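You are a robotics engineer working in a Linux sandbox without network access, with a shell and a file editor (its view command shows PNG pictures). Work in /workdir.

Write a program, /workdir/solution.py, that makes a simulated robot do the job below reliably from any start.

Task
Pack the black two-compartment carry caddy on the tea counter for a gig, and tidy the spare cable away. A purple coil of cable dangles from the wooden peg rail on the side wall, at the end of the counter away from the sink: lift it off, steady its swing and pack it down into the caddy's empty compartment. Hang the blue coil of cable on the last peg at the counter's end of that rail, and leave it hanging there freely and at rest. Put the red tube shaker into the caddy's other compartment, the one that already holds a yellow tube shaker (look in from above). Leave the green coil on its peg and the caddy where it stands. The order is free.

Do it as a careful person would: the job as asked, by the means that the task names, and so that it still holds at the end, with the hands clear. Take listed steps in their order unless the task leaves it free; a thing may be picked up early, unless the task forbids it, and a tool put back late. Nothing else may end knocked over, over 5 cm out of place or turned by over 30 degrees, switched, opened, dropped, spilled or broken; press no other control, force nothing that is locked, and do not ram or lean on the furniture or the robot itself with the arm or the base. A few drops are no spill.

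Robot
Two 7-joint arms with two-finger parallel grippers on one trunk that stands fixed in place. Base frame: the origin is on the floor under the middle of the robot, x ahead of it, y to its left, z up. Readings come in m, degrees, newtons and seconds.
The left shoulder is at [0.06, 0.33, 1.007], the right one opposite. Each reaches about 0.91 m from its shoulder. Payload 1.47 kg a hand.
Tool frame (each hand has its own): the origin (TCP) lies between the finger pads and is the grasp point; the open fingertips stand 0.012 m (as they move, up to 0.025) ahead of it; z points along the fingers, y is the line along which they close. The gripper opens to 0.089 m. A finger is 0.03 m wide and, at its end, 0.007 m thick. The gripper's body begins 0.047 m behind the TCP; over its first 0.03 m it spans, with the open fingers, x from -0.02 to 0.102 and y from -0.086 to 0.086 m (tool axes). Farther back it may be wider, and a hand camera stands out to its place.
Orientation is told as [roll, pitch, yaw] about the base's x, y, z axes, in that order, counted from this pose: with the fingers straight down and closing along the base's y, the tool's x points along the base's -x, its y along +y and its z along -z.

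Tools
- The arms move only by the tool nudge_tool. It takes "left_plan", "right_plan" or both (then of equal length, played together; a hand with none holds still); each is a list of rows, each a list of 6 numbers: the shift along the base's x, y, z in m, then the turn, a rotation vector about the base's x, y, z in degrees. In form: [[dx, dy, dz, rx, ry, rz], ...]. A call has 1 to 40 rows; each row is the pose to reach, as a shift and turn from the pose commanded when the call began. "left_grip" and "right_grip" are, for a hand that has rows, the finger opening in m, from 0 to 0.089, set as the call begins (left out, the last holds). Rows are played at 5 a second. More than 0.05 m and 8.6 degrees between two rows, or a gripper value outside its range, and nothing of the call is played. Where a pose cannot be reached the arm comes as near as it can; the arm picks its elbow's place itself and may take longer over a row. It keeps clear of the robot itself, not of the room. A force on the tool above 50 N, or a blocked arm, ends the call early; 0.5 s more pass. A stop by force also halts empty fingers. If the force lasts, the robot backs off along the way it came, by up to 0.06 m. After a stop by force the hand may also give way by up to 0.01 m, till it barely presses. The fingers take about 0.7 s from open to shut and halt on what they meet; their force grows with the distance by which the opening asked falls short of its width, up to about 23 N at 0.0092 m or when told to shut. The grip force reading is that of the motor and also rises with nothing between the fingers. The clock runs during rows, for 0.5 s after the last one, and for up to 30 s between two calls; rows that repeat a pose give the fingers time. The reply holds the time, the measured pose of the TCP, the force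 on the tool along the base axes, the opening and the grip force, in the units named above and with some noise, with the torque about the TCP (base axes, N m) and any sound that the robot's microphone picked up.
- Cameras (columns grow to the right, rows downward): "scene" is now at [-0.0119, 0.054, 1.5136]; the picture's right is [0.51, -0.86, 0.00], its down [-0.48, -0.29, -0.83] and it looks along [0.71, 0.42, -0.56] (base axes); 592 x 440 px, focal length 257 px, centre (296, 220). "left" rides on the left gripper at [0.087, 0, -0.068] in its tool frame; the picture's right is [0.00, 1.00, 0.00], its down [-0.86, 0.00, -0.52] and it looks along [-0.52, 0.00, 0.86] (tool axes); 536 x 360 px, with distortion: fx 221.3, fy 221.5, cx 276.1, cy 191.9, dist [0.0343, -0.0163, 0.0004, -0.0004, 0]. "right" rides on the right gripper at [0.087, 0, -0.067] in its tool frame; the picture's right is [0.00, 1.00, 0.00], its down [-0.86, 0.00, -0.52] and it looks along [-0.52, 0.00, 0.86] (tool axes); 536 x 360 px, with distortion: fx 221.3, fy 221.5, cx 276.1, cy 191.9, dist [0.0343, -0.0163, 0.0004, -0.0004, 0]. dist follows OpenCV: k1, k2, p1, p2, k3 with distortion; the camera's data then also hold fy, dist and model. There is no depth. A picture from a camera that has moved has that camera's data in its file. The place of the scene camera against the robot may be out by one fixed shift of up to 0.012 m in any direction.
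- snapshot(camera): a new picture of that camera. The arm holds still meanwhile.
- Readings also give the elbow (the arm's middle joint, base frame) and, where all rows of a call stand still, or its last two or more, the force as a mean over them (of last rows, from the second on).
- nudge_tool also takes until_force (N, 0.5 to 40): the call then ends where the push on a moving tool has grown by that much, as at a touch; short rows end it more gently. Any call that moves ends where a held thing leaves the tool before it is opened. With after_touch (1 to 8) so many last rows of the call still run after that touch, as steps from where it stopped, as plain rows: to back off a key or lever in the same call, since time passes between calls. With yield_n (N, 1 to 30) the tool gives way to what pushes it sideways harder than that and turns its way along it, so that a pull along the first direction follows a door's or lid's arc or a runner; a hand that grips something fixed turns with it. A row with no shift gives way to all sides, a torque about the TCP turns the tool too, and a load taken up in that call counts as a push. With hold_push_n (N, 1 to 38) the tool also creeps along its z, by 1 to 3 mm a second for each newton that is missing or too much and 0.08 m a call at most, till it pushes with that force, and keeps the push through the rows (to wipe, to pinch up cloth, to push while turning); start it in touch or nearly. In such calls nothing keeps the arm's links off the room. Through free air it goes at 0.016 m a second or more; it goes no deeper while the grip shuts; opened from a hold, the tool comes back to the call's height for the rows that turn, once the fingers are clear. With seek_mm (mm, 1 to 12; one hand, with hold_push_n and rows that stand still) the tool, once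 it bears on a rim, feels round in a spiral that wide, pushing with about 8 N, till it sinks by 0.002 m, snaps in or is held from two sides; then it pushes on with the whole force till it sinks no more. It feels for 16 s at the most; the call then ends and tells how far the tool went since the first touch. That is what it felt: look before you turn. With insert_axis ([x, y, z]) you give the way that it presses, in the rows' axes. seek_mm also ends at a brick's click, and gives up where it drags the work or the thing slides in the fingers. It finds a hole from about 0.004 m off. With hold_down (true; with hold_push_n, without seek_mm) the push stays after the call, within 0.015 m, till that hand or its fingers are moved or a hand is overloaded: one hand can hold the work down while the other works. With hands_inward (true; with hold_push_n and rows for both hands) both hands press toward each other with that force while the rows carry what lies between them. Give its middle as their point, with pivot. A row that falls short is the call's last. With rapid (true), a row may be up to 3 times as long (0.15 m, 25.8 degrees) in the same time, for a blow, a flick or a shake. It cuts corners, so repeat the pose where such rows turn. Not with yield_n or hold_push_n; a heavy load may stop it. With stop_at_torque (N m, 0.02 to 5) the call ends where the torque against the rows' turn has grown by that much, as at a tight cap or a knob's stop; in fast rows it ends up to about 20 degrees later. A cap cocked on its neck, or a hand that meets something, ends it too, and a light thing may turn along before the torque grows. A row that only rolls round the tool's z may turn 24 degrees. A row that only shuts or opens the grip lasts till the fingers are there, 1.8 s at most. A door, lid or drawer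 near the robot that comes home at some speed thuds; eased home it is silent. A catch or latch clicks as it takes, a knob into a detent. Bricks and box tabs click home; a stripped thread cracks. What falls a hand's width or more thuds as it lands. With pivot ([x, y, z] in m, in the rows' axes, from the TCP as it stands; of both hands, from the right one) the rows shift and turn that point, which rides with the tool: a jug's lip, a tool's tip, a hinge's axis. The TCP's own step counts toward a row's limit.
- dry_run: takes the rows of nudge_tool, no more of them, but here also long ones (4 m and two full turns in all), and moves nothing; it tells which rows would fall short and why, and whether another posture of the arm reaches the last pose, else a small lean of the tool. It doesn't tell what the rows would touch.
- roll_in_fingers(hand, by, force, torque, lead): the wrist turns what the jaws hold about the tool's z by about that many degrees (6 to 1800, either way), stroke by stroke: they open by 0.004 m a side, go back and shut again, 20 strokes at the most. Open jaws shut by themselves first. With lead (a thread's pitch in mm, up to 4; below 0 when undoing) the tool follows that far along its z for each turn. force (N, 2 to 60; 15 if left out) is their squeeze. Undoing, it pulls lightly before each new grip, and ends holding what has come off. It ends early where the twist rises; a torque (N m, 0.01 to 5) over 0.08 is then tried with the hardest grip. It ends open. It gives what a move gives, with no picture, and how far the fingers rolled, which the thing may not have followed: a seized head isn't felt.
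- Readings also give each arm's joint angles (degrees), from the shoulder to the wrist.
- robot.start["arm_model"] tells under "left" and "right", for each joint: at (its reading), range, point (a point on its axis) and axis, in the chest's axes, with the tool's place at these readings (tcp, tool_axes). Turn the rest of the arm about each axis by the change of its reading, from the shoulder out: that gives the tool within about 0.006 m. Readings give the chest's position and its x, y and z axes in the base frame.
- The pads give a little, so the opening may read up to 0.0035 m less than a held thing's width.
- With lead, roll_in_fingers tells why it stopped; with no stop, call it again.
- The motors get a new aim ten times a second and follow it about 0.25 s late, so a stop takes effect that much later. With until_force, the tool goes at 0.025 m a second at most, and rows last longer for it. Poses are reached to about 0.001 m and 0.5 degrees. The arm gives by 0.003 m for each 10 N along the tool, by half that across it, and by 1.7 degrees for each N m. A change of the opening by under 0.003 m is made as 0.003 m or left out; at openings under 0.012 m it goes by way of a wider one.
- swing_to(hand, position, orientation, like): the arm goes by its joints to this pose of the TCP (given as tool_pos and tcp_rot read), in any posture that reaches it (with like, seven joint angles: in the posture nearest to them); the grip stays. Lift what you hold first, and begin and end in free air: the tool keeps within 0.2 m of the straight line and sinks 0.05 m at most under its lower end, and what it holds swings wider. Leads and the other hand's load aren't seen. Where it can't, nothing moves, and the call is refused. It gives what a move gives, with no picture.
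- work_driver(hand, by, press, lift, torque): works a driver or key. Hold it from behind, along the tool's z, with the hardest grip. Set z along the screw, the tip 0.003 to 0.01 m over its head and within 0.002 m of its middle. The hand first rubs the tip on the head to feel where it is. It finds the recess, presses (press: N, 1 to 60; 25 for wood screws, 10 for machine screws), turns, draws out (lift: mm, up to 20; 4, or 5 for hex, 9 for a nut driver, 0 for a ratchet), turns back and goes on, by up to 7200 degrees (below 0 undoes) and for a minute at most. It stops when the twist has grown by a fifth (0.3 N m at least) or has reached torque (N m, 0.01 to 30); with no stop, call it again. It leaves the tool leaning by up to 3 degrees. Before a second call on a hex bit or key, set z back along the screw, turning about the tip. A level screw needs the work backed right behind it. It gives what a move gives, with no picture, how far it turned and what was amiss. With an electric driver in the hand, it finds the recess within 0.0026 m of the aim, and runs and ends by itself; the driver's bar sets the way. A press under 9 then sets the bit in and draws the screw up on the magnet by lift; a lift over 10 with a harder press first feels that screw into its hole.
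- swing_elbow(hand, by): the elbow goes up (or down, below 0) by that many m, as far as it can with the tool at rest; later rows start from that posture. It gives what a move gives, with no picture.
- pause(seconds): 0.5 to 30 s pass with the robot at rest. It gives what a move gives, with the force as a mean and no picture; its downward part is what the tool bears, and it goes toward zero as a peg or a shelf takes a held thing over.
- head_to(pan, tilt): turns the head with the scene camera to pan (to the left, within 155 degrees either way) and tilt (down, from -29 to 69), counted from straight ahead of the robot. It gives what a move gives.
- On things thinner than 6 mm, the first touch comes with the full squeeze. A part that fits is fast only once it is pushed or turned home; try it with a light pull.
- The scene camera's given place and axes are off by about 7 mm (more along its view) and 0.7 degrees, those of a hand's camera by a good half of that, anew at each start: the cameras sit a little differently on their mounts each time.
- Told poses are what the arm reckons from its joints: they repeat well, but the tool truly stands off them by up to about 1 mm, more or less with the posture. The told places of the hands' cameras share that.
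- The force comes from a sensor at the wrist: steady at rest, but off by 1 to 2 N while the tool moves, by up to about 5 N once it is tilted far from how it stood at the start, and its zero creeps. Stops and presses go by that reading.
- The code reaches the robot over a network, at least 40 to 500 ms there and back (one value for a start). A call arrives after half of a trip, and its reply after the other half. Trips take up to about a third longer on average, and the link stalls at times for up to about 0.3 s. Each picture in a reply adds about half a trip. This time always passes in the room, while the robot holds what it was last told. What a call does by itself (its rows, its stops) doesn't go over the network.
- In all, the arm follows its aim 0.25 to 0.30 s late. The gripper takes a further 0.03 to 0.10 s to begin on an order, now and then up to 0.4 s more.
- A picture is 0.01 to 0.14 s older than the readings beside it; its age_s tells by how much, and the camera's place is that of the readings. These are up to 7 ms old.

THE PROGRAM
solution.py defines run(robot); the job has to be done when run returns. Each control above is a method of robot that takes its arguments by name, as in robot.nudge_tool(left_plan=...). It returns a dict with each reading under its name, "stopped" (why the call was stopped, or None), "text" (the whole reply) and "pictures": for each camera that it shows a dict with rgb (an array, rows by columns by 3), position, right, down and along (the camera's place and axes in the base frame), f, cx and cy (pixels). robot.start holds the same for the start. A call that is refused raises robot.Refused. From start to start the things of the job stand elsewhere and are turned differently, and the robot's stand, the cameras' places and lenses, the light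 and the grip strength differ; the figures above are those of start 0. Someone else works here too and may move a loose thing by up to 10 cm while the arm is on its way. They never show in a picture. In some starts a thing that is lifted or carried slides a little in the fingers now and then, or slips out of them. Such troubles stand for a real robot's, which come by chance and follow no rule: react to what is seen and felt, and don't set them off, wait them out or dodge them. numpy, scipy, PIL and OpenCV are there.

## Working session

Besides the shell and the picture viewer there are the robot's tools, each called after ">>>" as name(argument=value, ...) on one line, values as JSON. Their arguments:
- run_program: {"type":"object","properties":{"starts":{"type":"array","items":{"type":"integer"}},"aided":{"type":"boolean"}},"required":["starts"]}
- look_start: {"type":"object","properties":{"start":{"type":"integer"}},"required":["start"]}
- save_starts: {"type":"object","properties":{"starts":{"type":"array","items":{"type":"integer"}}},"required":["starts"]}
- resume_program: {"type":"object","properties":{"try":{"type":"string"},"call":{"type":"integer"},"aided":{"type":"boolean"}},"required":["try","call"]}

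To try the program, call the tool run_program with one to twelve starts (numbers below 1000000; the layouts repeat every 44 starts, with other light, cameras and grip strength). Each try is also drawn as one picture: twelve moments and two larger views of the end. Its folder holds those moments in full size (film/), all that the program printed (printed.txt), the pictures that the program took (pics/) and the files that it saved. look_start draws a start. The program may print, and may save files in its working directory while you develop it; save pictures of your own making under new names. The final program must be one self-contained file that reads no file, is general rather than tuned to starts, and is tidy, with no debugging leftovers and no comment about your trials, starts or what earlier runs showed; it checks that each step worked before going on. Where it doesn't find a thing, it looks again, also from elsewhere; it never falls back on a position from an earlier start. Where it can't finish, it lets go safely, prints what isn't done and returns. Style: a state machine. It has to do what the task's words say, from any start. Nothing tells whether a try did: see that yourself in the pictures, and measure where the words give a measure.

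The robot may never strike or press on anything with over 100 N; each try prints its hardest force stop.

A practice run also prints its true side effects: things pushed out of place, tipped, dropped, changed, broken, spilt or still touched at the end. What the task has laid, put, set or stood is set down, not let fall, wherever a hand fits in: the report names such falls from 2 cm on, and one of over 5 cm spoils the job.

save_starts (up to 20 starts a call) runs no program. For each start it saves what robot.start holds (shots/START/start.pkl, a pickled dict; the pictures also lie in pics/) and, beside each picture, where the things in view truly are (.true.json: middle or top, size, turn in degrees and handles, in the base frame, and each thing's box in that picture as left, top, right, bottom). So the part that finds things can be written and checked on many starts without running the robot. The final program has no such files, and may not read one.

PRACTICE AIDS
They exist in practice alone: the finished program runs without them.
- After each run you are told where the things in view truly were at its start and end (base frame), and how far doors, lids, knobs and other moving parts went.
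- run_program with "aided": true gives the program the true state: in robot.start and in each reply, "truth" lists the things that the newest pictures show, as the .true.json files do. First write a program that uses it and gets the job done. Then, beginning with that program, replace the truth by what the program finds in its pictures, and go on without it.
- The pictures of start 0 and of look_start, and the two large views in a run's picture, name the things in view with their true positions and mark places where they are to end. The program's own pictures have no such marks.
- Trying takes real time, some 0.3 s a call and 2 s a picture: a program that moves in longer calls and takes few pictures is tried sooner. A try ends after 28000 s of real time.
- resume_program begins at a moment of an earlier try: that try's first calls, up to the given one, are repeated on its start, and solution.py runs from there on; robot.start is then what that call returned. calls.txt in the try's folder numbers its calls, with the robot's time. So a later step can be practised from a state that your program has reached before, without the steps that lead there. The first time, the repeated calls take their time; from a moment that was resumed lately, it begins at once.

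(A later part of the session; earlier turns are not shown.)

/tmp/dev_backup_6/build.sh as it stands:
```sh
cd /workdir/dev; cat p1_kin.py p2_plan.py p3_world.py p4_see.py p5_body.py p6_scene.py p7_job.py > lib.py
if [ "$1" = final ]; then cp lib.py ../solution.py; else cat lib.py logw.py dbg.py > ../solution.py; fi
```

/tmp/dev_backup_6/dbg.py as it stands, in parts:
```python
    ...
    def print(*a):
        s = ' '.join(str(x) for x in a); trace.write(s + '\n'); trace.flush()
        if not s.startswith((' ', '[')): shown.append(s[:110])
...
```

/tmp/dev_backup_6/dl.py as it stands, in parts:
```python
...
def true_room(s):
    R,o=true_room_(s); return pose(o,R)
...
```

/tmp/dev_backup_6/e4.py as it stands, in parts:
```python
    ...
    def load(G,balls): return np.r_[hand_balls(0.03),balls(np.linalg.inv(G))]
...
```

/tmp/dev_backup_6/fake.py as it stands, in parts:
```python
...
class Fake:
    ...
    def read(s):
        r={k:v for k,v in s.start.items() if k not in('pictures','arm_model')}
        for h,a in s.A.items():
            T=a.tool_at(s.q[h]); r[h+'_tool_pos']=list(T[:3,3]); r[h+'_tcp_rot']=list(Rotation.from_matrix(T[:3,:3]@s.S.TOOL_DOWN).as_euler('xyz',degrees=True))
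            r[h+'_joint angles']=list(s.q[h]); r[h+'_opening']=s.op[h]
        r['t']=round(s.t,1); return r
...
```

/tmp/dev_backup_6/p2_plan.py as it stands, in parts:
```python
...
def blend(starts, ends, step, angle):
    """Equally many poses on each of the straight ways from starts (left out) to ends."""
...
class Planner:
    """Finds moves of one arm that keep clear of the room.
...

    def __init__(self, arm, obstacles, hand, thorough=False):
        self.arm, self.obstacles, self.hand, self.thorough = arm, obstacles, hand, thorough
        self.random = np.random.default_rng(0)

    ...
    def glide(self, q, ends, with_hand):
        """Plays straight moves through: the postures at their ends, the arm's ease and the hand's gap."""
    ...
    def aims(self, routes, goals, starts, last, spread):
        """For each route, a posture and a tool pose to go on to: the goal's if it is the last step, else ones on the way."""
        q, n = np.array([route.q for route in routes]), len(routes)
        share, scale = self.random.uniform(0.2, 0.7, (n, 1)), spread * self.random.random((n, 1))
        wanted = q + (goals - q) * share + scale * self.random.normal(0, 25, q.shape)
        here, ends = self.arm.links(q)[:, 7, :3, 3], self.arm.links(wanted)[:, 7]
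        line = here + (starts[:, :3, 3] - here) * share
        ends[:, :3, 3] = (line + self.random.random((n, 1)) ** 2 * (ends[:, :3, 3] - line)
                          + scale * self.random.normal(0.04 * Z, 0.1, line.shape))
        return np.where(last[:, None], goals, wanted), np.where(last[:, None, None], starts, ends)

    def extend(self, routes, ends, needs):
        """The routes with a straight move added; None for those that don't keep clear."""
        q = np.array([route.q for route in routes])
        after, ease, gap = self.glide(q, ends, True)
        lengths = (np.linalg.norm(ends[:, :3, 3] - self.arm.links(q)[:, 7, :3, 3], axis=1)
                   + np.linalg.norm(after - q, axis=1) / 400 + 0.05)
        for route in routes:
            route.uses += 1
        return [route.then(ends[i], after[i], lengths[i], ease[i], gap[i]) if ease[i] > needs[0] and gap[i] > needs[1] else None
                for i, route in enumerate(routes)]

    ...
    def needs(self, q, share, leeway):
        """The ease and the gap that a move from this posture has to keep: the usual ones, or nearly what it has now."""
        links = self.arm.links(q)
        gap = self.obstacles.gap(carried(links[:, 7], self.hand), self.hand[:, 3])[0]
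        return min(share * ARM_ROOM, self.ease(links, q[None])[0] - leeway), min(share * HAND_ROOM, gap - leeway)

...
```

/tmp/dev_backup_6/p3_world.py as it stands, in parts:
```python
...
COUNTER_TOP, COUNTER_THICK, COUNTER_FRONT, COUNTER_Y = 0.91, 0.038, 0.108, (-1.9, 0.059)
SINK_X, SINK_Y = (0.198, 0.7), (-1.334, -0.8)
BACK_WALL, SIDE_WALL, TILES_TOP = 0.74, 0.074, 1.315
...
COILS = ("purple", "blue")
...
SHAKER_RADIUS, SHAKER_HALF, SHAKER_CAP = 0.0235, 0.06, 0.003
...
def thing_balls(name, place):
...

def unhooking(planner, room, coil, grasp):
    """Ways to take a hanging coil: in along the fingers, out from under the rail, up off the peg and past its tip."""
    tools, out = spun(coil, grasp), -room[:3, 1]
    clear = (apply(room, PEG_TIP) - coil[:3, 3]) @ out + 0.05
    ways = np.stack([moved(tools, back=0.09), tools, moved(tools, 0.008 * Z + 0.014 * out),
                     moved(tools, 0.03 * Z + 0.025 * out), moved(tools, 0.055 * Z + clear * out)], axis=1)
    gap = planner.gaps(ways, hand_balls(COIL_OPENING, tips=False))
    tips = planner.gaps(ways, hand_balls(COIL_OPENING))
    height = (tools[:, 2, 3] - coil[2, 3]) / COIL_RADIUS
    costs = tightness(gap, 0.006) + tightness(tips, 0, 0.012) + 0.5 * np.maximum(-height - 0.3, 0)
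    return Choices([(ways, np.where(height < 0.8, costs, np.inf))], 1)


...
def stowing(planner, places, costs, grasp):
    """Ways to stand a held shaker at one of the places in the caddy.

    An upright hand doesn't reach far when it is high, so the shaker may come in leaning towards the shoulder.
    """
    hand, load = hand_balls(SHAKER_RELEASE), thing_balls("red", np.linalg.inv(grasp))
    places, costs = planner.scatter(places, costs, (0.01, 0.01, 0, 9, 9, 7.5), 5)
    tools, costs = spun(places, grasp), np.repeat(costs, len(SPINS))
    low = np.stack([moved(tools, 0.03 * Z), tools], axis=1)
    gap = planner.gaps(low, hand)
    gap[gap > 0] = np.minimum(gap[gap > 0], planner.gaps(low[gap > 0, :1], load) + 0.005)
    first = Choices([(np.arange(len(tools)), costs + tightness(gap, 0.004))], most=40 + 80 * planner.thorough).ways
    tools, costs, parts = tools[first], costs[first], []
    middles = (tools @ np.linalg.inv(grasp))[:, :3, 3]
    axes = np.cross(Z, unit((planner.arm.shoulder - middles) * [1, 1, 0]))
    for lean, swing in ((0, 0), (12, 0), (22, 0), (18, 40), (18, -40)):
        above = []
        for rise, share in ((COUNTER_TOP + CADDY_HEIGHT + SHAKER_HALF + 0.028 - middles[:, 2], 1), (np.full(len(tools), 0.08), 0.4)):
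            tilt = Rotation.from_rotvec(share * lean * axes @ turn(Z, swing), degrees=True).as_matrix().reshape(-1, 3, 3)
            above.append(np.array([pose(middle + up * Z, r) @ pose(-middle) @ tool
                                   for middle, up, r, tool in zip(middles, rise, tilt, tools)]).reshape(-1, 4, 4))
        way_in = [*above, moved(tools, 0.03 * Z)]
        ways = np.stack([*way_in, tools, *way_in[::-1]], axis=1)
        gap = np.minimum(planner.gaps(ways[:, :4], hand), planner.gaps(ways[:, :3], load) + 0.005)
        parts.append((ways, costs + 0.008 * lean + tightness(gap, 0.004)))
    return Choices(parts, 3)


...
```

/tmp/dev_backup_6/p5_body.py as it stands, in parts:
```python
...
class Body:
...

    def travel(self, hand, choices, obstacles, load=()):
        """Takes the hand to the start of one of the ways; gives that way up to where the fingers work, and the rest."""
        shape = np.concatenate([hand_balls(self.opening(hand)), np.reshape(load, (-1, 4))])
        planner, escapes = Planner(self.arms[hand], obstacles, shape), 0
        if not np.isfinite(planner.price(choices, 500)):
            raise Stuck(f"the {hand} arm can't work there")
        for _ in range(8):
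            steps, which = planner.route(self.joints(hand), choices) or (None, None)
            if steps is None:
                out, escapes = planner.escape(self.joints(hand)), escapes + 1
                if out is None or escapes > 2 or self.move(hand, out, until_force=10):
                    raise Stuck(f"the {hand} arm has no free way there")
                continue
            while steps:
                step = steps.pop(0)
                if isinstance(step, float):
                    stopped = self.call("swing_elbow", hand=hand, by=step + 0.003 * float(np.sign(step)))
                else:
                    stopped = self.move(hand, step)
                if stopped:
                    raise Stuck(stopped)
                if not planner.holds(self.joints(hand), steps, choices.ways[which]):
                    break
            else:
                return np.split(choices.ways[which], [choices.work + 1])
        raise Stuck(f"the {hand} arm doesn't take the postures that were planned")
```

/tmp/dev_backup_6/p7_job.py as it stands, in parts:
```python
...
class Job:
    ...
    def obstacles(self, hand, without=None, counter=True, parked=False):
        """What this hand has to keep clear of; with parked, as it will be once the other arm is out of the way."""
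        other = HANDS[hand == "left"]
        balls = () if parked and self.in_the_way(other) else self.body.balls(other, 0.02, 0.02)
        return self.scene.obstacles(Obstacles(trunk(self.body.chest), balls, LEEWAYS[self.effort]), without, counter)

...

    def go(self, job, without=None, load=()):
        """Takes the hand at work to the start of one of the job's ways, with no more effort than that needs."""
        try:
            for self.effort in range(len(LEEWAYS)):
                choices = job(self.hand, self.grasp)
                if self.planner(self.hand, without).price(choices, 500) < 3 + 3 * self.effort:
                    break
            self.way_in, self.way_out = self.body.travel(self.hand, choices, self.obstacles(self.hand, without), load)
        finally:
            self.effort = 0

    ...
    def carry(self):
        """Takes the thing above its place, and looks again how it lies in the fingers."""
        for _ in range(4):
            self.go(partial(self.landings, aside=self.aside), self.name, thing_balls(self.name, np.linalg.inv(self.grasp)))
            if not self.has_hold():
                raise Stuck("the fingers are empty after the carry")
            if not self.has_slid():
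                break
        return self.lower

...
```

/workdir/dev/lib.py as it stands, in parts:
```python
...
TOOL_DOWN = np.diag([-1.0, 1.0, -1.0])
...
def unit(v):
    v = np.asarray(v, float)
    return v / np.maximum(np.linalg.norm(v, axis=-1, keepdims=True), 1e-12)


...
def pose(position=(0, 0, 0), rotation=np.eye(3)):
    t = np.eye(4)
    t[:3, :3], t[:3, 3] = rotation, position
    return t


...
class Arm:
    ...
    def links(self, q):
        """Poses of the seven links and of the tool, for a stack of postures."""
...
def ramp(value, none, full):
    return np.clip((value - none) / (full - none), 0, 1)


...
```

View /workdir/runs/023_start227/film.png

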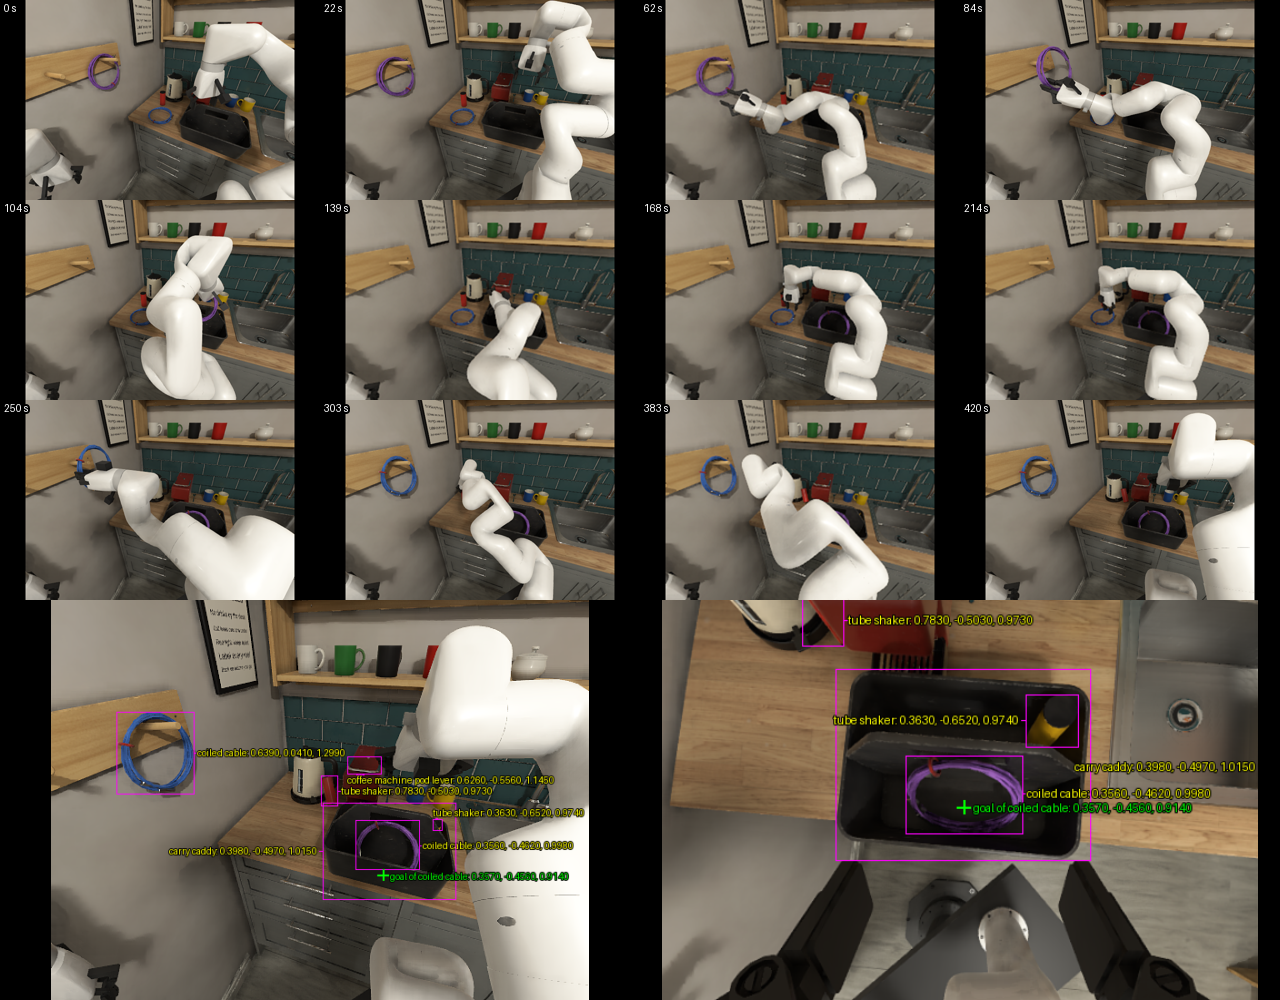

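```bash
cd /workdir/dev; cat > r20.py <<'E'
import sys,glob
from dl import *
# path of the shaker while carried, in the room's frame
for f in sys.argv[1:]:
    s=int(f.split('start')[1])%44; Ri=np.linalg.inv(true_room(s))
    try: st,log,states=pickle.load(open(f+'/log.pkl','rb'))
    except Exception as e: continue
    for j,S in enumerate(states):
        if S[0]=='carry' and S[2]=='red':
            c0=S[1]; c1=states[j+1][1]; h=S[3]; g=S[4]; pts=[]; slip=False
            for i in range(c0-1,c1):
                n,k,r=log[i]
                if h+'_tool_pos' not in r: continue
                T=Ri@pose(r[h+'_tool_pos'],Rotation.from_euler('xyz',r[h+'_tcp_rot'],degrees=True).as_matrix()@TOOL_DOWN)@np.linalg.inv(g)
                p=np.r_[T[:2,3],T[2,3]-0.97]
                if not pts or np.abs(p-pts[-1]).max()>0.003: pts.append(p)
                slip|='left the tool' in (r.get('stopped') or '')
            print(f[-12:],'SLIP' if slip else '    ',' '.join('(%.2f %.2f %.2f)'%tuple(p) for p in pts))
E
python r20.py ../runs/023_* ../runs/022_* ../runs/021_* 2>&1 | cut -c1-200
```

```text
023_start220      (0.30 -0.18 0.15) (0.27 -0.35 0.15)
023_start221 SLIP (0.31 -0.13 0.14)
023_start222      (0.35 -0.13 0.07) (0.31 -0.27 0.16) (0.30 -0.45 0.15)
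023_start223      (0.28 -0.27 0.18) (0.28 -0.52 0.15)
023_start224      (0.17 -0.15 0.07)
023_start224      (0.18 -0.16 0.05) (0.21 -0.15 0.08) (0.30 -0.25 0.21) (0.31 -0.44 0.14)
023_start225      (0.17 -0.26 0.07)
023_start225      (0.21 -0.25 0.11) (0.21 -0.34 0.15) (0.16 -0.54 0.15)
023_start226 SLIP (0.37 -0.06 0.07) (0.30 -0.23 0.14)
023_start226      (0.18 -0.25 0.07)
023_start226      (0.17 -0.26 0.07) (0.26 -0.30 0.26) (0.29 -0.46 0.15)
023_start227 SLIP (0.31 -0.29 0.28)
023_start228 SLIP (0.23 -0.03 0.07)
023_start228      (0.26 -0.20 0.16) (0.30 -0.27 0.15)
023_start230      (0.18 -0.10 0.07)
023_start230      (0.22 -0.16 0.07) (0.28 -0.28 0.15) (0.30 -0.34 0.15)
023_start231      (0.26 -0.36 0.17) (0.29 -0.49 0.15)
022_start149 SLIP (0.21 -0.32 0.11)
022_start149      (0.26 -0.54 0.35) (0.27 -0.60 0.15)
022_start176      (0.30 -0.21 0.15) (0.27 -0.35 0.15)
022_start178 SLIP (0.29 -0.29 0.15)
022_start178      (0.28 -0.20 0.07)
022_start178      (0.27 -0.24 0.12) (0.27 -0.29 0.17) (0.28 -0.36 0.15)
022_start186      (0.18 -0.08 0.07)
022_start186      (0.23 -0.15 0.16) (0.30 -0.34 0.15)
022_start189      (0.27 -0.30 0.36) (0.31 -0.44 0.15)
022_start191      (0.35 -0.18 0.07) (0.25 -0.32 0.18) (0.30 -0.45 0.15)
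022_start194      (0.40 -0.10 0.07) (0.26 -0.29 0.31) (0.30 -0.44 0.15)
022_start195 SLIP (0.37 -0.18 0.07) (0.24 -0.25 0.31)
022_start195 SLIP (0.28 -0.26 0.05)
022_start195      (0.23 -0.24 0.03) (0.20 -0.26 0.07)
022_start195      (0.20 -0.27 0.07) (0.25 -0.29 0.15) (0.27 -0.38 0.15) (0.28 -0.54 0.15)
022_start197 SLIP (0.23 -0.08 0.07)
022_start197      (0.15 -0.10 0.10) (0.30 -0.25 0.21) (0.34 -0.32 0.15)
022_start198      (0.17 -0.18 0.07)
022_start198      (0.19 -0.18 0.07) (0.31 -0.28 0.19) (0.32 -0.42 0.15)
022_start199 SLIP (0.33 -0.24 0.14) (0.32 -0.38 0.14)
022_start200      (0.18 -0.18 0.07)
022_start200      (0.18 -0.29 0.25) (0.30 -0.36 0.24) (0.31 -0.42 0.15)
021_start133      (0.13 -0.18 0.44) (0.28 -0.42 0.15)
021_start136      (0.17 -0.15 0.07)
021_start136      (0.29 -0.25 0.14) (0.30 -0.34 0.16) (0.31 -0.42 0.15)
021_start137      (0.39 -0.16 0.10) (0.30 -0.28 0.26) (0.12 -0.47 0.35) (0.09 -0.54 0.28) (0.17 -0.55 0.15)
021_start138      (0.17 -0.26 0.07)
021_start138      (0.17 -0.27 0.05) (0.20 -0.21 0.18) (0.24 -0.30 0.17) (0.30 -0.44 0.15)
021_start140      (0.23 -0.05 0.07)
021_start140      (0.28 -0.23 0.17) (0.31 -0.35 0.15)
021_start144 SLIP (0.40 -0.50 0.09)
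021_start146      (0.23 -0.10 0.07)
021_start146      (0.24 -0.14 0.14) (0.29 -0.33 0.15)
021_start149      (0.23 -0.35 0.11) (0.26 -0.57 0.31) (0.27 -0.59 0.15) (0.27 -0.58 0.14)
021_start160      (0.39 -0.27 0.07) (0.29 -0.26 0.15) (0.27 -0.51 0.15)
021_start163      (0.34 -0.13 0.13) (0.35 -0.15 0.17) (0.30 -0.16 0.17) (0.28 -0.38 0.15)
```

```bash
cd /workdir/dev; cat dbg.py logw.py; cat > r21.py <<'E'
import sys,glob
from dl import *
# where the shaker was when it left the fingers, and where it was next seen
for f in sorted(glob.glob('../runs/0*_start*')):
    s=int(f.split('start')[1])%44; Ri=np.linalg.inv(true_room(s))
    try: st,log,states=pickle.load(open(f+'/log.pkl','rb'))
    except Exception as e: continue
    for i,(n,k,r) in enumerate(log):
        if 'left the tool' in (r.get('stopped') or ''):
            js=[j for j,S in enumerate(states) if S[1]<=i]; S=states[js[-1]]
            if S[2]!='red': print(f[-16:],S[0],S[2]); continue
            h=S[3]; T=Ri@pose(r[h+'_tool_pos'],Rotation.from_euler('xyz',r[h+'_tcp_rot'],degrees=True).as_matrix()@TOOL_DOWN)@np.linalg.inv(S[4])
            nxt=[x[5]['things']['red'] for x in states[js[-1]+1:] if x[5]['things']['red'] is not None]
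            C=Ri@S[5]['caddy']
            a=Ri@nxt[0] if nxt else None
            print(f[-16:],S[0],'at (%.2f %.2f %.2f) tilt %2.0f'%(*T[:2,3],T[2,3]-0.97,np.degrees(np.arccos(abs(T[2,2])))),'caddy (%.2f %.2f)'%tuple(C[:2,3]),'->', 'lost' if a is None else '(%.2f %.2f) %s d %.2f'%(*a[:2,3],'stands' if abs(a[2,2])>.8 else 'lies',np.linalg.norm(a[:2,3]-T[:2,3])), open(f+'/printed.txt').read().strip().split('\n')[-1][:10])
E
python r21.py 2>&1 | cut -c1-200
```

```text
_run = run
def run(robot):
    import time, traceback, builtins, copy, pickle, resource, faulthandler
    global print
    trace = open('trace.txt', 'w')
    def print(*a):
        s = ' '.join(str(x) for x in a); trace.write(s + '\n'); trace.flush()
        if not s.startswith((' ', '[')): shown.append(s[:110])
    shown = []; faulthandler.enable(trace)
    robot = Logger(robot); job = Job(robot); states = []
    def wrap_state(n):
        f = getattr(job, n)
        def g():
            states.append((n, len(robot.log), job.name, job.hand, job.grasp, job.scene and {k: copy.copy(getattr(job.scene, k)) for k in ('room','caddy','machine','kettle','yellow','things')}, (job.way_in, job.way_out), job.aside))
            print('[%s t=%.0f call %d]' % (n, job.body.readings['t'], len(robot.log)) + ' cpu %.0f mem %d' % (time.process_time(), resource.getrusage(0).ru_maxrss / 1024) * (n in ('carry', 'finish', 'choose')))
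            if n == 'carry': pickle.dump((robot.start, robot.log, states), open('log.pkl', 'wb'))
            return f()
        g.__name__ = n; setattr(job, n, g)
    for n in STATES: wrap_state(n)
    try: job.run()
    except BaseException: print('  ' + traceback.format_exc()); print('CRASH')
    lean = [l for n, k, r in robot.log for l in r.get('text', '').split('\n') if 'leant' in l]
    if lean: shown.insert(0, 'LEANT x%d %s' % (len(lean), lean[0]))
    builtins.print(' | '.join(shown[:3] + ['..%d..' % len(shown)] * (len(shown) > 4) + shown[3:][-1:]))
    pickle.dump((robot.start, robot.log, states), open('log.pkl', 'wb'))
STATES = [n for n in ('orient','survey','search','choose','plan','approach','take','steady','put_back','carry','lower','release','recover','inspect','give_up','finish','drag') if hasattr(Job, n)]


class Logger:
    def __init__(s, robot):
        s.r = robot; s.start = robot.start; s.Refused = robot.Refused; s.log = []
    def __getattr__(s, n):
        def f(**k):
            r = getattr(s.r, n)(**k); s.log.append((n, k, r)); return r
        return f
    def save(s):
        import pickle; pickle.dump((s.start, s.log), open('log.pkl', 'wb'))
/runs/012_start1 take at (0.35 -0.08 0.06) tilt  0 caddy (0.22 -0.42) -> (0.39 -0.07) stands d 0.04 not done: 
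/runs/012_start1 carry at (0.30 -0.73 0.07) tilt  0 caddy (0.22 -0.42) -> (0.38 -0.62) lies d 0.14 not done: 
/runs/013_start3 take at (0.34 -0.25 0.06) tilt  0 caddy (0.21 -0.51) -> (0.36 -0.23) stands d 0.02 take (red)
runs/013_start40 carry at (0.25 -0.21 0.17) tilt 12 caddy (0.25 -0.44) -> (0.37 -0.15) lies d 0.13 carry (red
runs/013_start40 carry at (0.30 -0.14 0.05) tilt 80 caddy (0.25 -0.44) -> (0.36 -0.21) lies d 0.09 carry (red
runs/014_start51 carry at (0.30 -0.24 0.13) tilt 31 caddy (0.21 -0.52) -> (0.26 -0.09) lies d 0.15 release (b
runs/014_start51 take at (0.30 -0.07 0.01) tilt 90 caddy (0.21 -0.52) -> (0.31 -0.05) lies d 0.02 release (b
runs/014_start56 carry blue
runs/016_start16 carry at (0.31 -0.18 0.12) tilt 36 caddy (0.22 -0.42) -> lost carry (red
/runs/016_start4 take at (0.41 0.01 0.05) tilt  0 caddy (0.25 -0.44) -> (0.41 0.01) stands d 0.01 carry (blu
runs/017_start26 carry at (0.23 -0.10 0.06) tilt  8 caddy (0.22 -0.47) -> (0.26 -0.10) stands d 0.03 carry (red
/runs/017_start4 lower at (0.18 -0.15 0.04) tilt  0 caddy (0.25 -0.45) -> (0.33 -0.15) lies d 0.15 lower (red
/runs/017_start4 carry at (0.19 -0.12 0.06) tilt 14 caddy (0.25 -0.45) -> (0.21 -0.15) stands d 0.04 lower (red
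/runs/017_start4 take at (0.21 -0.16 0.06) tilt  0 caddy (0.25 -0.45) -> (0.21 -0.15) stands d 0.01 lower (red
runs/019_start34 carry at (0.27 -0.22 0.06) tilt  0 caddy (0.22 -0.53) -> (0.33 -0.15) lies d 0.09 carry (red
/runs/020_start1 carry at (0.30 -0.71 0.16) tilt 20 caddy (0.22 -0.42) -> (0.33 -0.72) stands d 0.03 lower (red
/runs/020_start1 carry at (0.36 -0.63 0.19) tilt 19 caddy (0.22 -0.42) -> (0.46 -0.65) lies d 0.10 lower (red
runs/020_start26 carry at (0.32 -0.20 0.14) tilt  8 caddy (0.21 -0.48) -> (0.37 -0.29) lies d 0.10 carry (red
/runs/020_start3 carry at (0.27 -0.23 0.15) tilt 34 caddy (0.21 -0.51) -> (0.37 -0.23) lies d 0.10 carry (red
/runs/020_start3 take at (0.36 -0.22 0.01) tilt 90 caddy (0.21 -0.51) -> (0.37 -0.24) lies d 0.02 carry (red
runs/020_start34 carry at (0.28 -0.30 0.13) tilt 10 caddy (0.22 -0.53) -> (0.36 -0.25) lies d 0.10 carry (red
runs/020_start39 carry at (0.29 -0.15 0.15) tilt 43 caddy (0.22 -0.39) -> (0.26 -0.06) lies d 0.10 carry (red
runs/020_start39 lower at (0.28 -0.37 0.13) tilt  0 caddy (0.22 -0.39) -> (0.26 -0.29) lies d 0.09 carry (red
runs/020_start40 carry at (0.27 -0.21 0.20) tilt 23 caddy (0.25 -0.44) -> (0.20 -0.20) lies d 0.07 carry (red
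uns/021_start144 carry at (0.40 -0.50 0.09) tilt  7 caddy (0.22 -0.47) -> (0.41 -0.51) lies d 0.01 carry (red
uns/022_start149 carry at (0.21 -0.32 0.11) tilt 15 caddy (0.25 -0.53) -> (0.21 -0.31) stands d 0.01 carry (red
uns/022_start178 carry at (0.29 -0.29 0.15) tilt  4 caddy (0.21 -0.48) -> (0.32 -0.28) stands d 0.03 carry (red
uns/022_start195 carry at (0.24 -0.25 0.31) tilt 19 caddy (0.21 -0.54) -> (0.46 -0.28) lies d 0.22 carry (red
uns/022_start195 carry at (0.28 -0.26 0.05) tilt 35 caddy (0.21 -0.54) -> (0.34 -0.31) lies d 0.08 carry (red
uns/022_start197 carry at (0.23 -0.08 0.07) tilt  0 caddy (0.26 -0.44) -> (0.18 -0.10) lies d 0.05 carry (red
uns/022_start199 carry at (0.32 -0.38 0.14) tilt 10 caddy (0.25 -0.44) -> (0.32 -0.33) stands d 0.04 carry (red
uns/023_start221 carry at (0.31 -0.13 0.14) tilt 23 caddy (0.21 -0.42) -> lost carry (red
uns/023_start226 carry at (0.30 -0.23 0.14) tilt 15 caddy (0.22 -0.52) -> (0.29 -0.09) lies d 0.14 carry (red
uns/023_start227 carry at (0.31 -0.29 0.28) tilt 39 caddy (0.22 -0.53) -> (0.52 -0.23) stands d 0.23 carry (red
uns/023_start228 carry at (0.23 -0.03 0.07) tilt  0 caddy (0.22 -0.40) -> (0.19 -0.03) lies d 0.04 carry (red
```

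```bash
cd /workdir/dev; cat f1.py | head -50; echo ------; cat f3.py; echo ------; cat fake.py | head -80
```

```text
from dl import *
import glob
def last_job(f,state='plan',name=None,k=0):
    st,log,states=pickle.load(open(f+'/log.pkl','rb'))
    s=[s for s in states if s[0]==state and name in (None,s[2])][k]
    return job_at(f,s[1],state)[0]
def sample_red(J,hand,n=4000,opening=0.066,seed=0):
    rng=np.random.default_rng(seed); th=J.scene.things['red']; arm=J.body.arms[hand]
    P=np.c_[rng.uniform(0,360,n),rng.uniform(0,100,n),rng.choice([1,-1],n),rng.uniform(-0.002,0.06,n),rng.uniform(0,0.012,n)]
    tools=np.array([th@pose(rotation=turn(Z,s))@shaker_grasp(t,f,d,0)@pose(-b*Z) for s,t,f,d,b in P])
    ob=J.obstacles(hand,'red',True,True); hb=hand_balls(opening)
    gap=ob.gap(carried(tools,hb),hb[:,3]); ok=(gap>-0.005)&(arm.reserve(tools,5)>0)
    P,tools,gap=P[ok],tools[ok],gap[ok]
    if not len(P): return []
    q,own=arm.postures(tools,6.0)
    if not len(q): return []
    L=arm.links(q); ag=ob.gap(arm_centres(arm,L)[:,3:],ARM_BALLS[3:,4])
    return [(min(gap[o],a),gap[o],a,qq[3],P[o]) for qq,o,a in zip(q,own,ag)]
if __name__=='__main__':
  for f in sys.argv[1:]:
    J=last_job('../runs/'+f,'plan','red'); R=np.linalg.inv(J.scene.room)
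    print(f,{k:apply(R,v[:3,3])[:2] for k,v in dict(caddy=J.scene.caddy,mach=J.scene.machine,ket=J.scene.kettle,red=J.scene.things['red']).items() if v is not None},[apply(R,J.body.arms[h].shoulder)[:2] for h in HANDS])
    for h in HANDS:
        r=sample_red(J,h,12000)
        for lim in (10,20,33,45):
            c=sorted([x for x in r if x[3]>lim],key=lambda x:-x[0])
            if c: print('  ',h,'elbow>',lim,'hand %.3f arm %.3f elbow %.0f'%c[0][1:4],c[0][4])
------
from dl import *
s=int(sys.argv[1]); J=true_job(s); rng=np.random.default_rng(0); n=60000
for h in HANDS:
    arm=J.body.arms[h]; ob=J.obstacles(h,'purple',True,True); hb=hand_balls(0.04)
    P=np.c_[rng.uniform(0.02,0.095,n),rng.uniform(0.018,0.15,n),rng.uniform(-0.065,0.065,n),rng.uniform(0,360,n),rng.choice([-60,-45,-30,-15,0,15,30,45,60],n),rng.choice([1,-1],n),rng.choice([0,1],n),rng.choice([0,0.015],n)]
    P=P[np.abs(P[:,0]-P[:,1])<0.125]
    coils=np.array([shifted(J.scene.caddy@leaning(*p[:3]),p[7]*Z) for p in P]); b=thing_balls('purple',np.eye(4))
    ok=ob.gap(carried(coils,b),b[:,3])>-0.0035; P,coils=P[ok],coils[ok]
    G={(t,f):coil_grasp(t,f,0.014) for t in range(-60,61,15) for f in(1,-1)}
    tools=np.array([c@FACES[int(p[6])]@pose(rotation=turn(Z,p[3]))@G[p[4],p[5]] for c,p in zip(coils,P)])
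    gap=ob.gap(carried(tools,hb),hb[:,3]); ok=(gap>-0.003)&(arm.reserve(tools,33)>0); P,tools,gap=P[ok],tools[ok],gap[ok]
    q,own=arm.postures(tools,6.0)
    if not len(q): continue
    ag=ob.gap(arm_centres(arm,arm.links(q))[:,3:],ARM_BALLS[3:,4]); m=np.minimum(gap[own],ag)
    for t in (15,30,45,60):
      for up in (0,0.015):
        c=np.flatnonzero((np.abs(P[own,4])==t)&(P[own,7]==up))
        if len(c):
            i=c[np.argmax(m[c])]; print(h,len(set(own[c])),'hand %.3f arm %.3f'%(gap[own[i]],ag[i]),P[own[i]],apply(np.linalg.inv(J.scene.caddy),tools[own[i],:3,3]),J.scene.caddy[:3,:3].T@tools[own[i],:3,2])
------
import pickle, json, sys, numpy as np, importlib.util
from scipy.spatial.transform import Rotation
sys.path.insert(0,'/workdir')
def load(path='/workdir/solution.py'):
    sp=importlib.util.spec_from_file_location('sol',path); m=importlib.util.module_from_spec(sp); sp.loader.exec_module(m); return m
class Fake:
    class Refused(Exception): pass
    def __init__(s,S,n):
        s.S=S; s.start=pickle.load(open(f'/workdir/shots/{n}/start.pkl','rb'))
        s.start['truth']=json.load(open(f'/workdir/shots/{n}/pics/000_scene.true.json'))['things']
        st=s.start; chest=S.pose(st['chest position'],np.array(st['chest axes']).T)
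        s.A={h:S.Arm(h,st['arm_model'][h],chest) for h in('left','right')}
        s.q={h:np.array(st[h+'_joint angles']) for h in s.A}; s.op={h:0.089 for h in s.A}; s.t=0
    def read(s):
        r={k:v for k,v in s.start.items() if k not in('pictures','arm_model')}
        for h,a in s.A.items():
            T=a.tool_at(s.q[h]); r[h+'_tool_pos']=list(T[:3,3]); r[h+'_tcp_rot']=list(Rotation.from_matrix(T[:3,:3]@s.S.TOOL_DOWN).as_euler('xyz',degrees=True))
            r[h+'_joint angles']=list(s.q[h]); r[h+'_opening']=s.op[h]
        r['t']=round(s.t,1); return r
    def nudge_tool(s,**k):
        for h,a in s.A.items():
            if h+'_plan' in k:
                T=a.tool_at(s.q[h]); prev=np.zeros(6)
                for row in k[h+'_plan']:
                    row=np.array(row); assert np.linalg.norm((row-prev)[:3])<=0.05 and np.linalg.norm((row-prev)[3:])<=8.6,row-prev; prev=row
                    s.q[h]=a.follow(s.q[h],s.S.pose(T[:3,3]+row[:3],Rotation.from_rotvec(row[3:],degrees=True).as_matrix()@T[:3,:3]))[0][0]; s.t+=0.2
                s.op[h]=k.get(h+'_grip',s.op[h])
        s.t+=0.7; return s.read()
    def swing_elbow(s,hand,by):
        a=s.A[hand]; q=s.q[hand][None]; L=a.links(q); T=L[:,7]; z0=a.elbow(L)[0,2]
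        for _ in range(200):
            L=a.links(q); z=a.elbow(L)[0,2]
            if abs(z-z0)>abs(by)-0.003: break
            f=np.linalg.svd(a.jacobian(L))[2][:,-1]
            c=[a.follow(q+sg*1.0*f,T,2)[0] for sg in(1,-1)]; zz=[np.sign(by)*(a.elbow(a.links(x))[0,2]-z) for x in c]
            i=int(np.argmax(zz))
            if zz[i]<1e-4 or a.slack(c[i])[0]<3: break
            q=c[i]
        s.q[hand]=q[0]; s.t+=2; return s.read()
    def pause(s,seconds): s.t+=seconds; return s.read()
    def head_to(s,pan,tilt): return s.read()
    def snapshot(s,camera): return {'pictures':s.start['pictures'],'truth':[]}
if __name__=='__main__':
    S=load(); S.run(Fake(S,int(sys.argv[1])))
```

```bash
cd /workdir/dev; python - <<'E'
import re
p=open('p2_plan.py').read()
p=p.replace('''    def __init__(self, arm, obstacles, hand, thorough=False):
        self.arm, self.obstacles, self.hand, self.thorough = arm, obstacles, hand, thorough
''','''    def __init__(self, arm, obstacles, hand, thorough=False, care=None):
        self.arm, self.obstacles, self.hand, self.thorough, self.care = arm, obstacles, hand, thorough, care
''')
p=p.replace('''                          + scale * self.random.normal(0.04 * Z, 0.1, line.shape))
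''','''                          + scale * self.random.normal(0.04 * Z, 0.1, line.shape))
        if self.care:
            careful = self.random.random(n) < 0.7
            ends[careful] = self.care.righted(ends[careful], starts[careful], self.random.random(careful.sum()))
''')
p=p.replace('''        after, ease, gap = self.glide(q, ends, True)
        lengths = (np.linalg.norm(ends[:, :3, 3] - self.arm.links(q)[:, 7, :3, 3], axis=1)
                   + np.linalg.norm(after - q, axis=1) / 400 + 0.05)
''','''        here = self.arm.links(q)[:, 7]
        after, ease, gap = self.glide(q, ends, True)
        lengths = np.linalg.norm((ends - here)[:, :3, 3], axis=1) + np.linalg.norm(after - q, axis=1) / 400 + 0.05
        if self.care:
            lengths *= 1 + self.care.risk(blend(here, ends, 0.06, 12)).mean(axis=1)
''')
open('p2_plan.py','w').write(p)
p=open('p3_world.py').read()
p=p.replace('''def unhooking(''','''class Care:
    """A shaker rolls away if it falls, so it is best carried upright, no higher than need be, and well over the counter."""

    def __init__(self, room, grasp):
        self.into_room, self.grasp, self.held = np.linalg.inv(room), grasp, np.linalg.inv(grasp)

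    def risk(self, tools):
        """How bad a fall from each of these tool poses would be."""
        places = self.into_room @ tools @ self.held
        height = np.maximum(places[..., 2, 3] - SHAKER_HALF - COUNTER_TOP, 0.07)
        tilt = np.degrees(np.arccos(np.minimum(np.abs(places[..., 2, 2]), 1)))
        astray = ramp(np.abs(places[..., 0, 3] - OPEN_COUNTER), 0.07, 0.15)
        return height * (5 + 30 * ramp(tilt, 3, 30) + 30 * astray)

    def righted(self, tools, goals, shares):
        """The tool poses with the shaker upright, at heights between that of a short lift and that of the goals."""
        places, low = tools @ self.held, COUNTER_TOP + SHAKER_HALF + 0.07
        axes = places[:, :3, 2] * np.sign(places[:, 2:3, 2])
        spins = Rotation.from_rotvec(unit(np.cross(axes, Z)) * np.arccos(np.minimum(axes[:, 2:], 1)))
        places[:, :3, :3] = spins.as_matrix() @ places[:, :3, :3]
        places[:, 2, 3] = low + shares * ((goals @ self.held)[:, 2, 3] + 0.02 - low)
        return places @ self.grasp


def unhooking(''')
p=p.replace('''SINK_X, SINK_Y =''','''OPEN_COUNTER = 0.26         # the x midway between the counter's front edge and what stands at its back
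SINK_X, SINK_Y =''')
p=p.replace("costs + 0.008 * lean +","costs + 0.02 * lean +")
open('p3_world.py','w').write(p)
p=open('p5_body.py').read()
p=p.replace("def travel(self, hand, choices, obstacles, load=()):","def travel(self, hand, choices, obstacles, load=(), care=None):")
p=p.replace("Planner(self.arms[hand], obstacles, shape), 0","Planner(self.arms[hand], obstacles, shape, care=care), 0")
open('p5_body.py','w').write(p)
p=open('p7_job.py').read()
p=p.replace('''    def go(self, job, without=None, load=()):
        """Takes the hand at work to the start of one of the job's ways, with no more effort than that needs."""
        try:
''','''    def go(self, job):
        """Takes the hand at work to the start of one of the job's ways, with no more effort than that needs."""
        without, load, care = None, (), None
        if self.holding:
            without, load = self.name, thing_balls(self.name, np.linalg.inv(self.grasp))
            care = None if self.name in COILS else Care(self.scene.room, self.grasp)
        try:
''')
p=p.replace("self.obstacles(self.hand, without), load)","self.obstacles(self.hand, without), load, care)")
p=p.replace("self.go(partial(self.landings, aside=self.aside), self.name, thing_balls(self.name, np.linalg.inv(self.grasp)))","self.go(partial(self.landings, aside=self.aside))")
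open('p7_job.py','w').write(p)
E
sh build.sh; grep -n "def true_job" -A22 dl.py; grep -n "def job_at" -A16 dl.py
```

```text
80:def true_job(s,folder=None,caddy=None):
81-    """A Job on layout s with the true scene (from a run's truth if there is one)."""
82-    import glob
83-    fs=[folder] if folder else [f for f in sorted(glob.glob('../runs/0[1-9]*')) if int(f.split('start')[1])%44==s and glob.glob(f+'/log.pkl')]
84-    st=pickle.load(open(f'/workdir/shots/{s}/start.pkl','rb')); r=Replay(); r.start=st; J=Job(r); R=true_room(s); D={}
85-    for f in fs:
86-        for k,v in truths(f,s).items(): D.setdefault(k,v)
87-    if not D:
88-        L=[t for p in glob.glob(f'/workdir/shots/{s}/pics/*.true.json') for t in (lambda x:x if isinstance(x,list) else x['things'])(json.load(open(p)))]
89-        D=truth_poses(L,R)
90-    if 'caddy' not in D: return None
91-    if 'yellow' not in D: D['yellow']=D['caddy']@pose([0,0,0]); D['yellow'][:3,3]+=R[:3,:3]@[0.084,-0.134,0.064]
92-    if apply(np.linalg.inv(D['caddy']),D['yellow'][:3,3])[0]<0: D['caddy']=D['caddy']@pose(rotation=turn(Z,180))
93-    D.setdefault('machine',pose(D['caddy'][:3,3]+R[:3,:3]@[0.296,0.12,0],R[:3,:3])); D.setdefault('kettle',pose(D['machine'][:3,3]+R[:3,:3]@[0.02,0.258,0],R[:3,:3]))
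94-    sc=J.scene=Scene(R); sc.caddy,sc.machine,sc.kettle,sc.yellow=(D[k] for k in('caddy','machine','kettle','yellow')); sc.things={k:D[k] for k in GOALS}
95-    sc.things['blue']=sc.things['blue']@pose(rotation=turn(X,180)); J.hand=None
96-    return J
57:def job_at(folder,call,state=None):
58-    """A Job as it stood at the last state entry with that call number."""
59-    st,log,states=pickle.load(open(folder+'/log.pkl','rb'))
60-    s=[s for s in states if s[1]==call and state in (None,s[0])][-1]
61-    r=Replay(); r.start=st; J=Job(r)
62-    for n,k,rep in log[:call]:
63-        if 'left_tool_pos' in rep: J.body.readings=rep
64-    J.scene=Scene(s[5]['room']); J.scene.__dict__.update(s[5]); J.name,J.hand,J.grasp=s[2:5]
65-    if len(s)>7: (J.way_in,J.way_out),J.aside=s[6:8]
66-    return J,log
67-def view_at(folder,call):
68-    st,log=pickle.load(open(folder+'/log.pkl','rb'))[:2]; last=st
69-    for n,k,r in log[:call]:
70-        if 'left_tool_pos' in r: last=r
71-    c=k['camera']; v=View(c,r['pictures'][c],white_balance(st['pictures'][c]['rgb']),robot_balls(st,last)); v.rgb=r['pictures'][c]['rgb']; v.truth=r.get('truth'); v.cam=c; v.read=last
72-    return v
73-def sheet(folder,calls,out='/tmp/m.png',cols=3,scale=0.75):
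```

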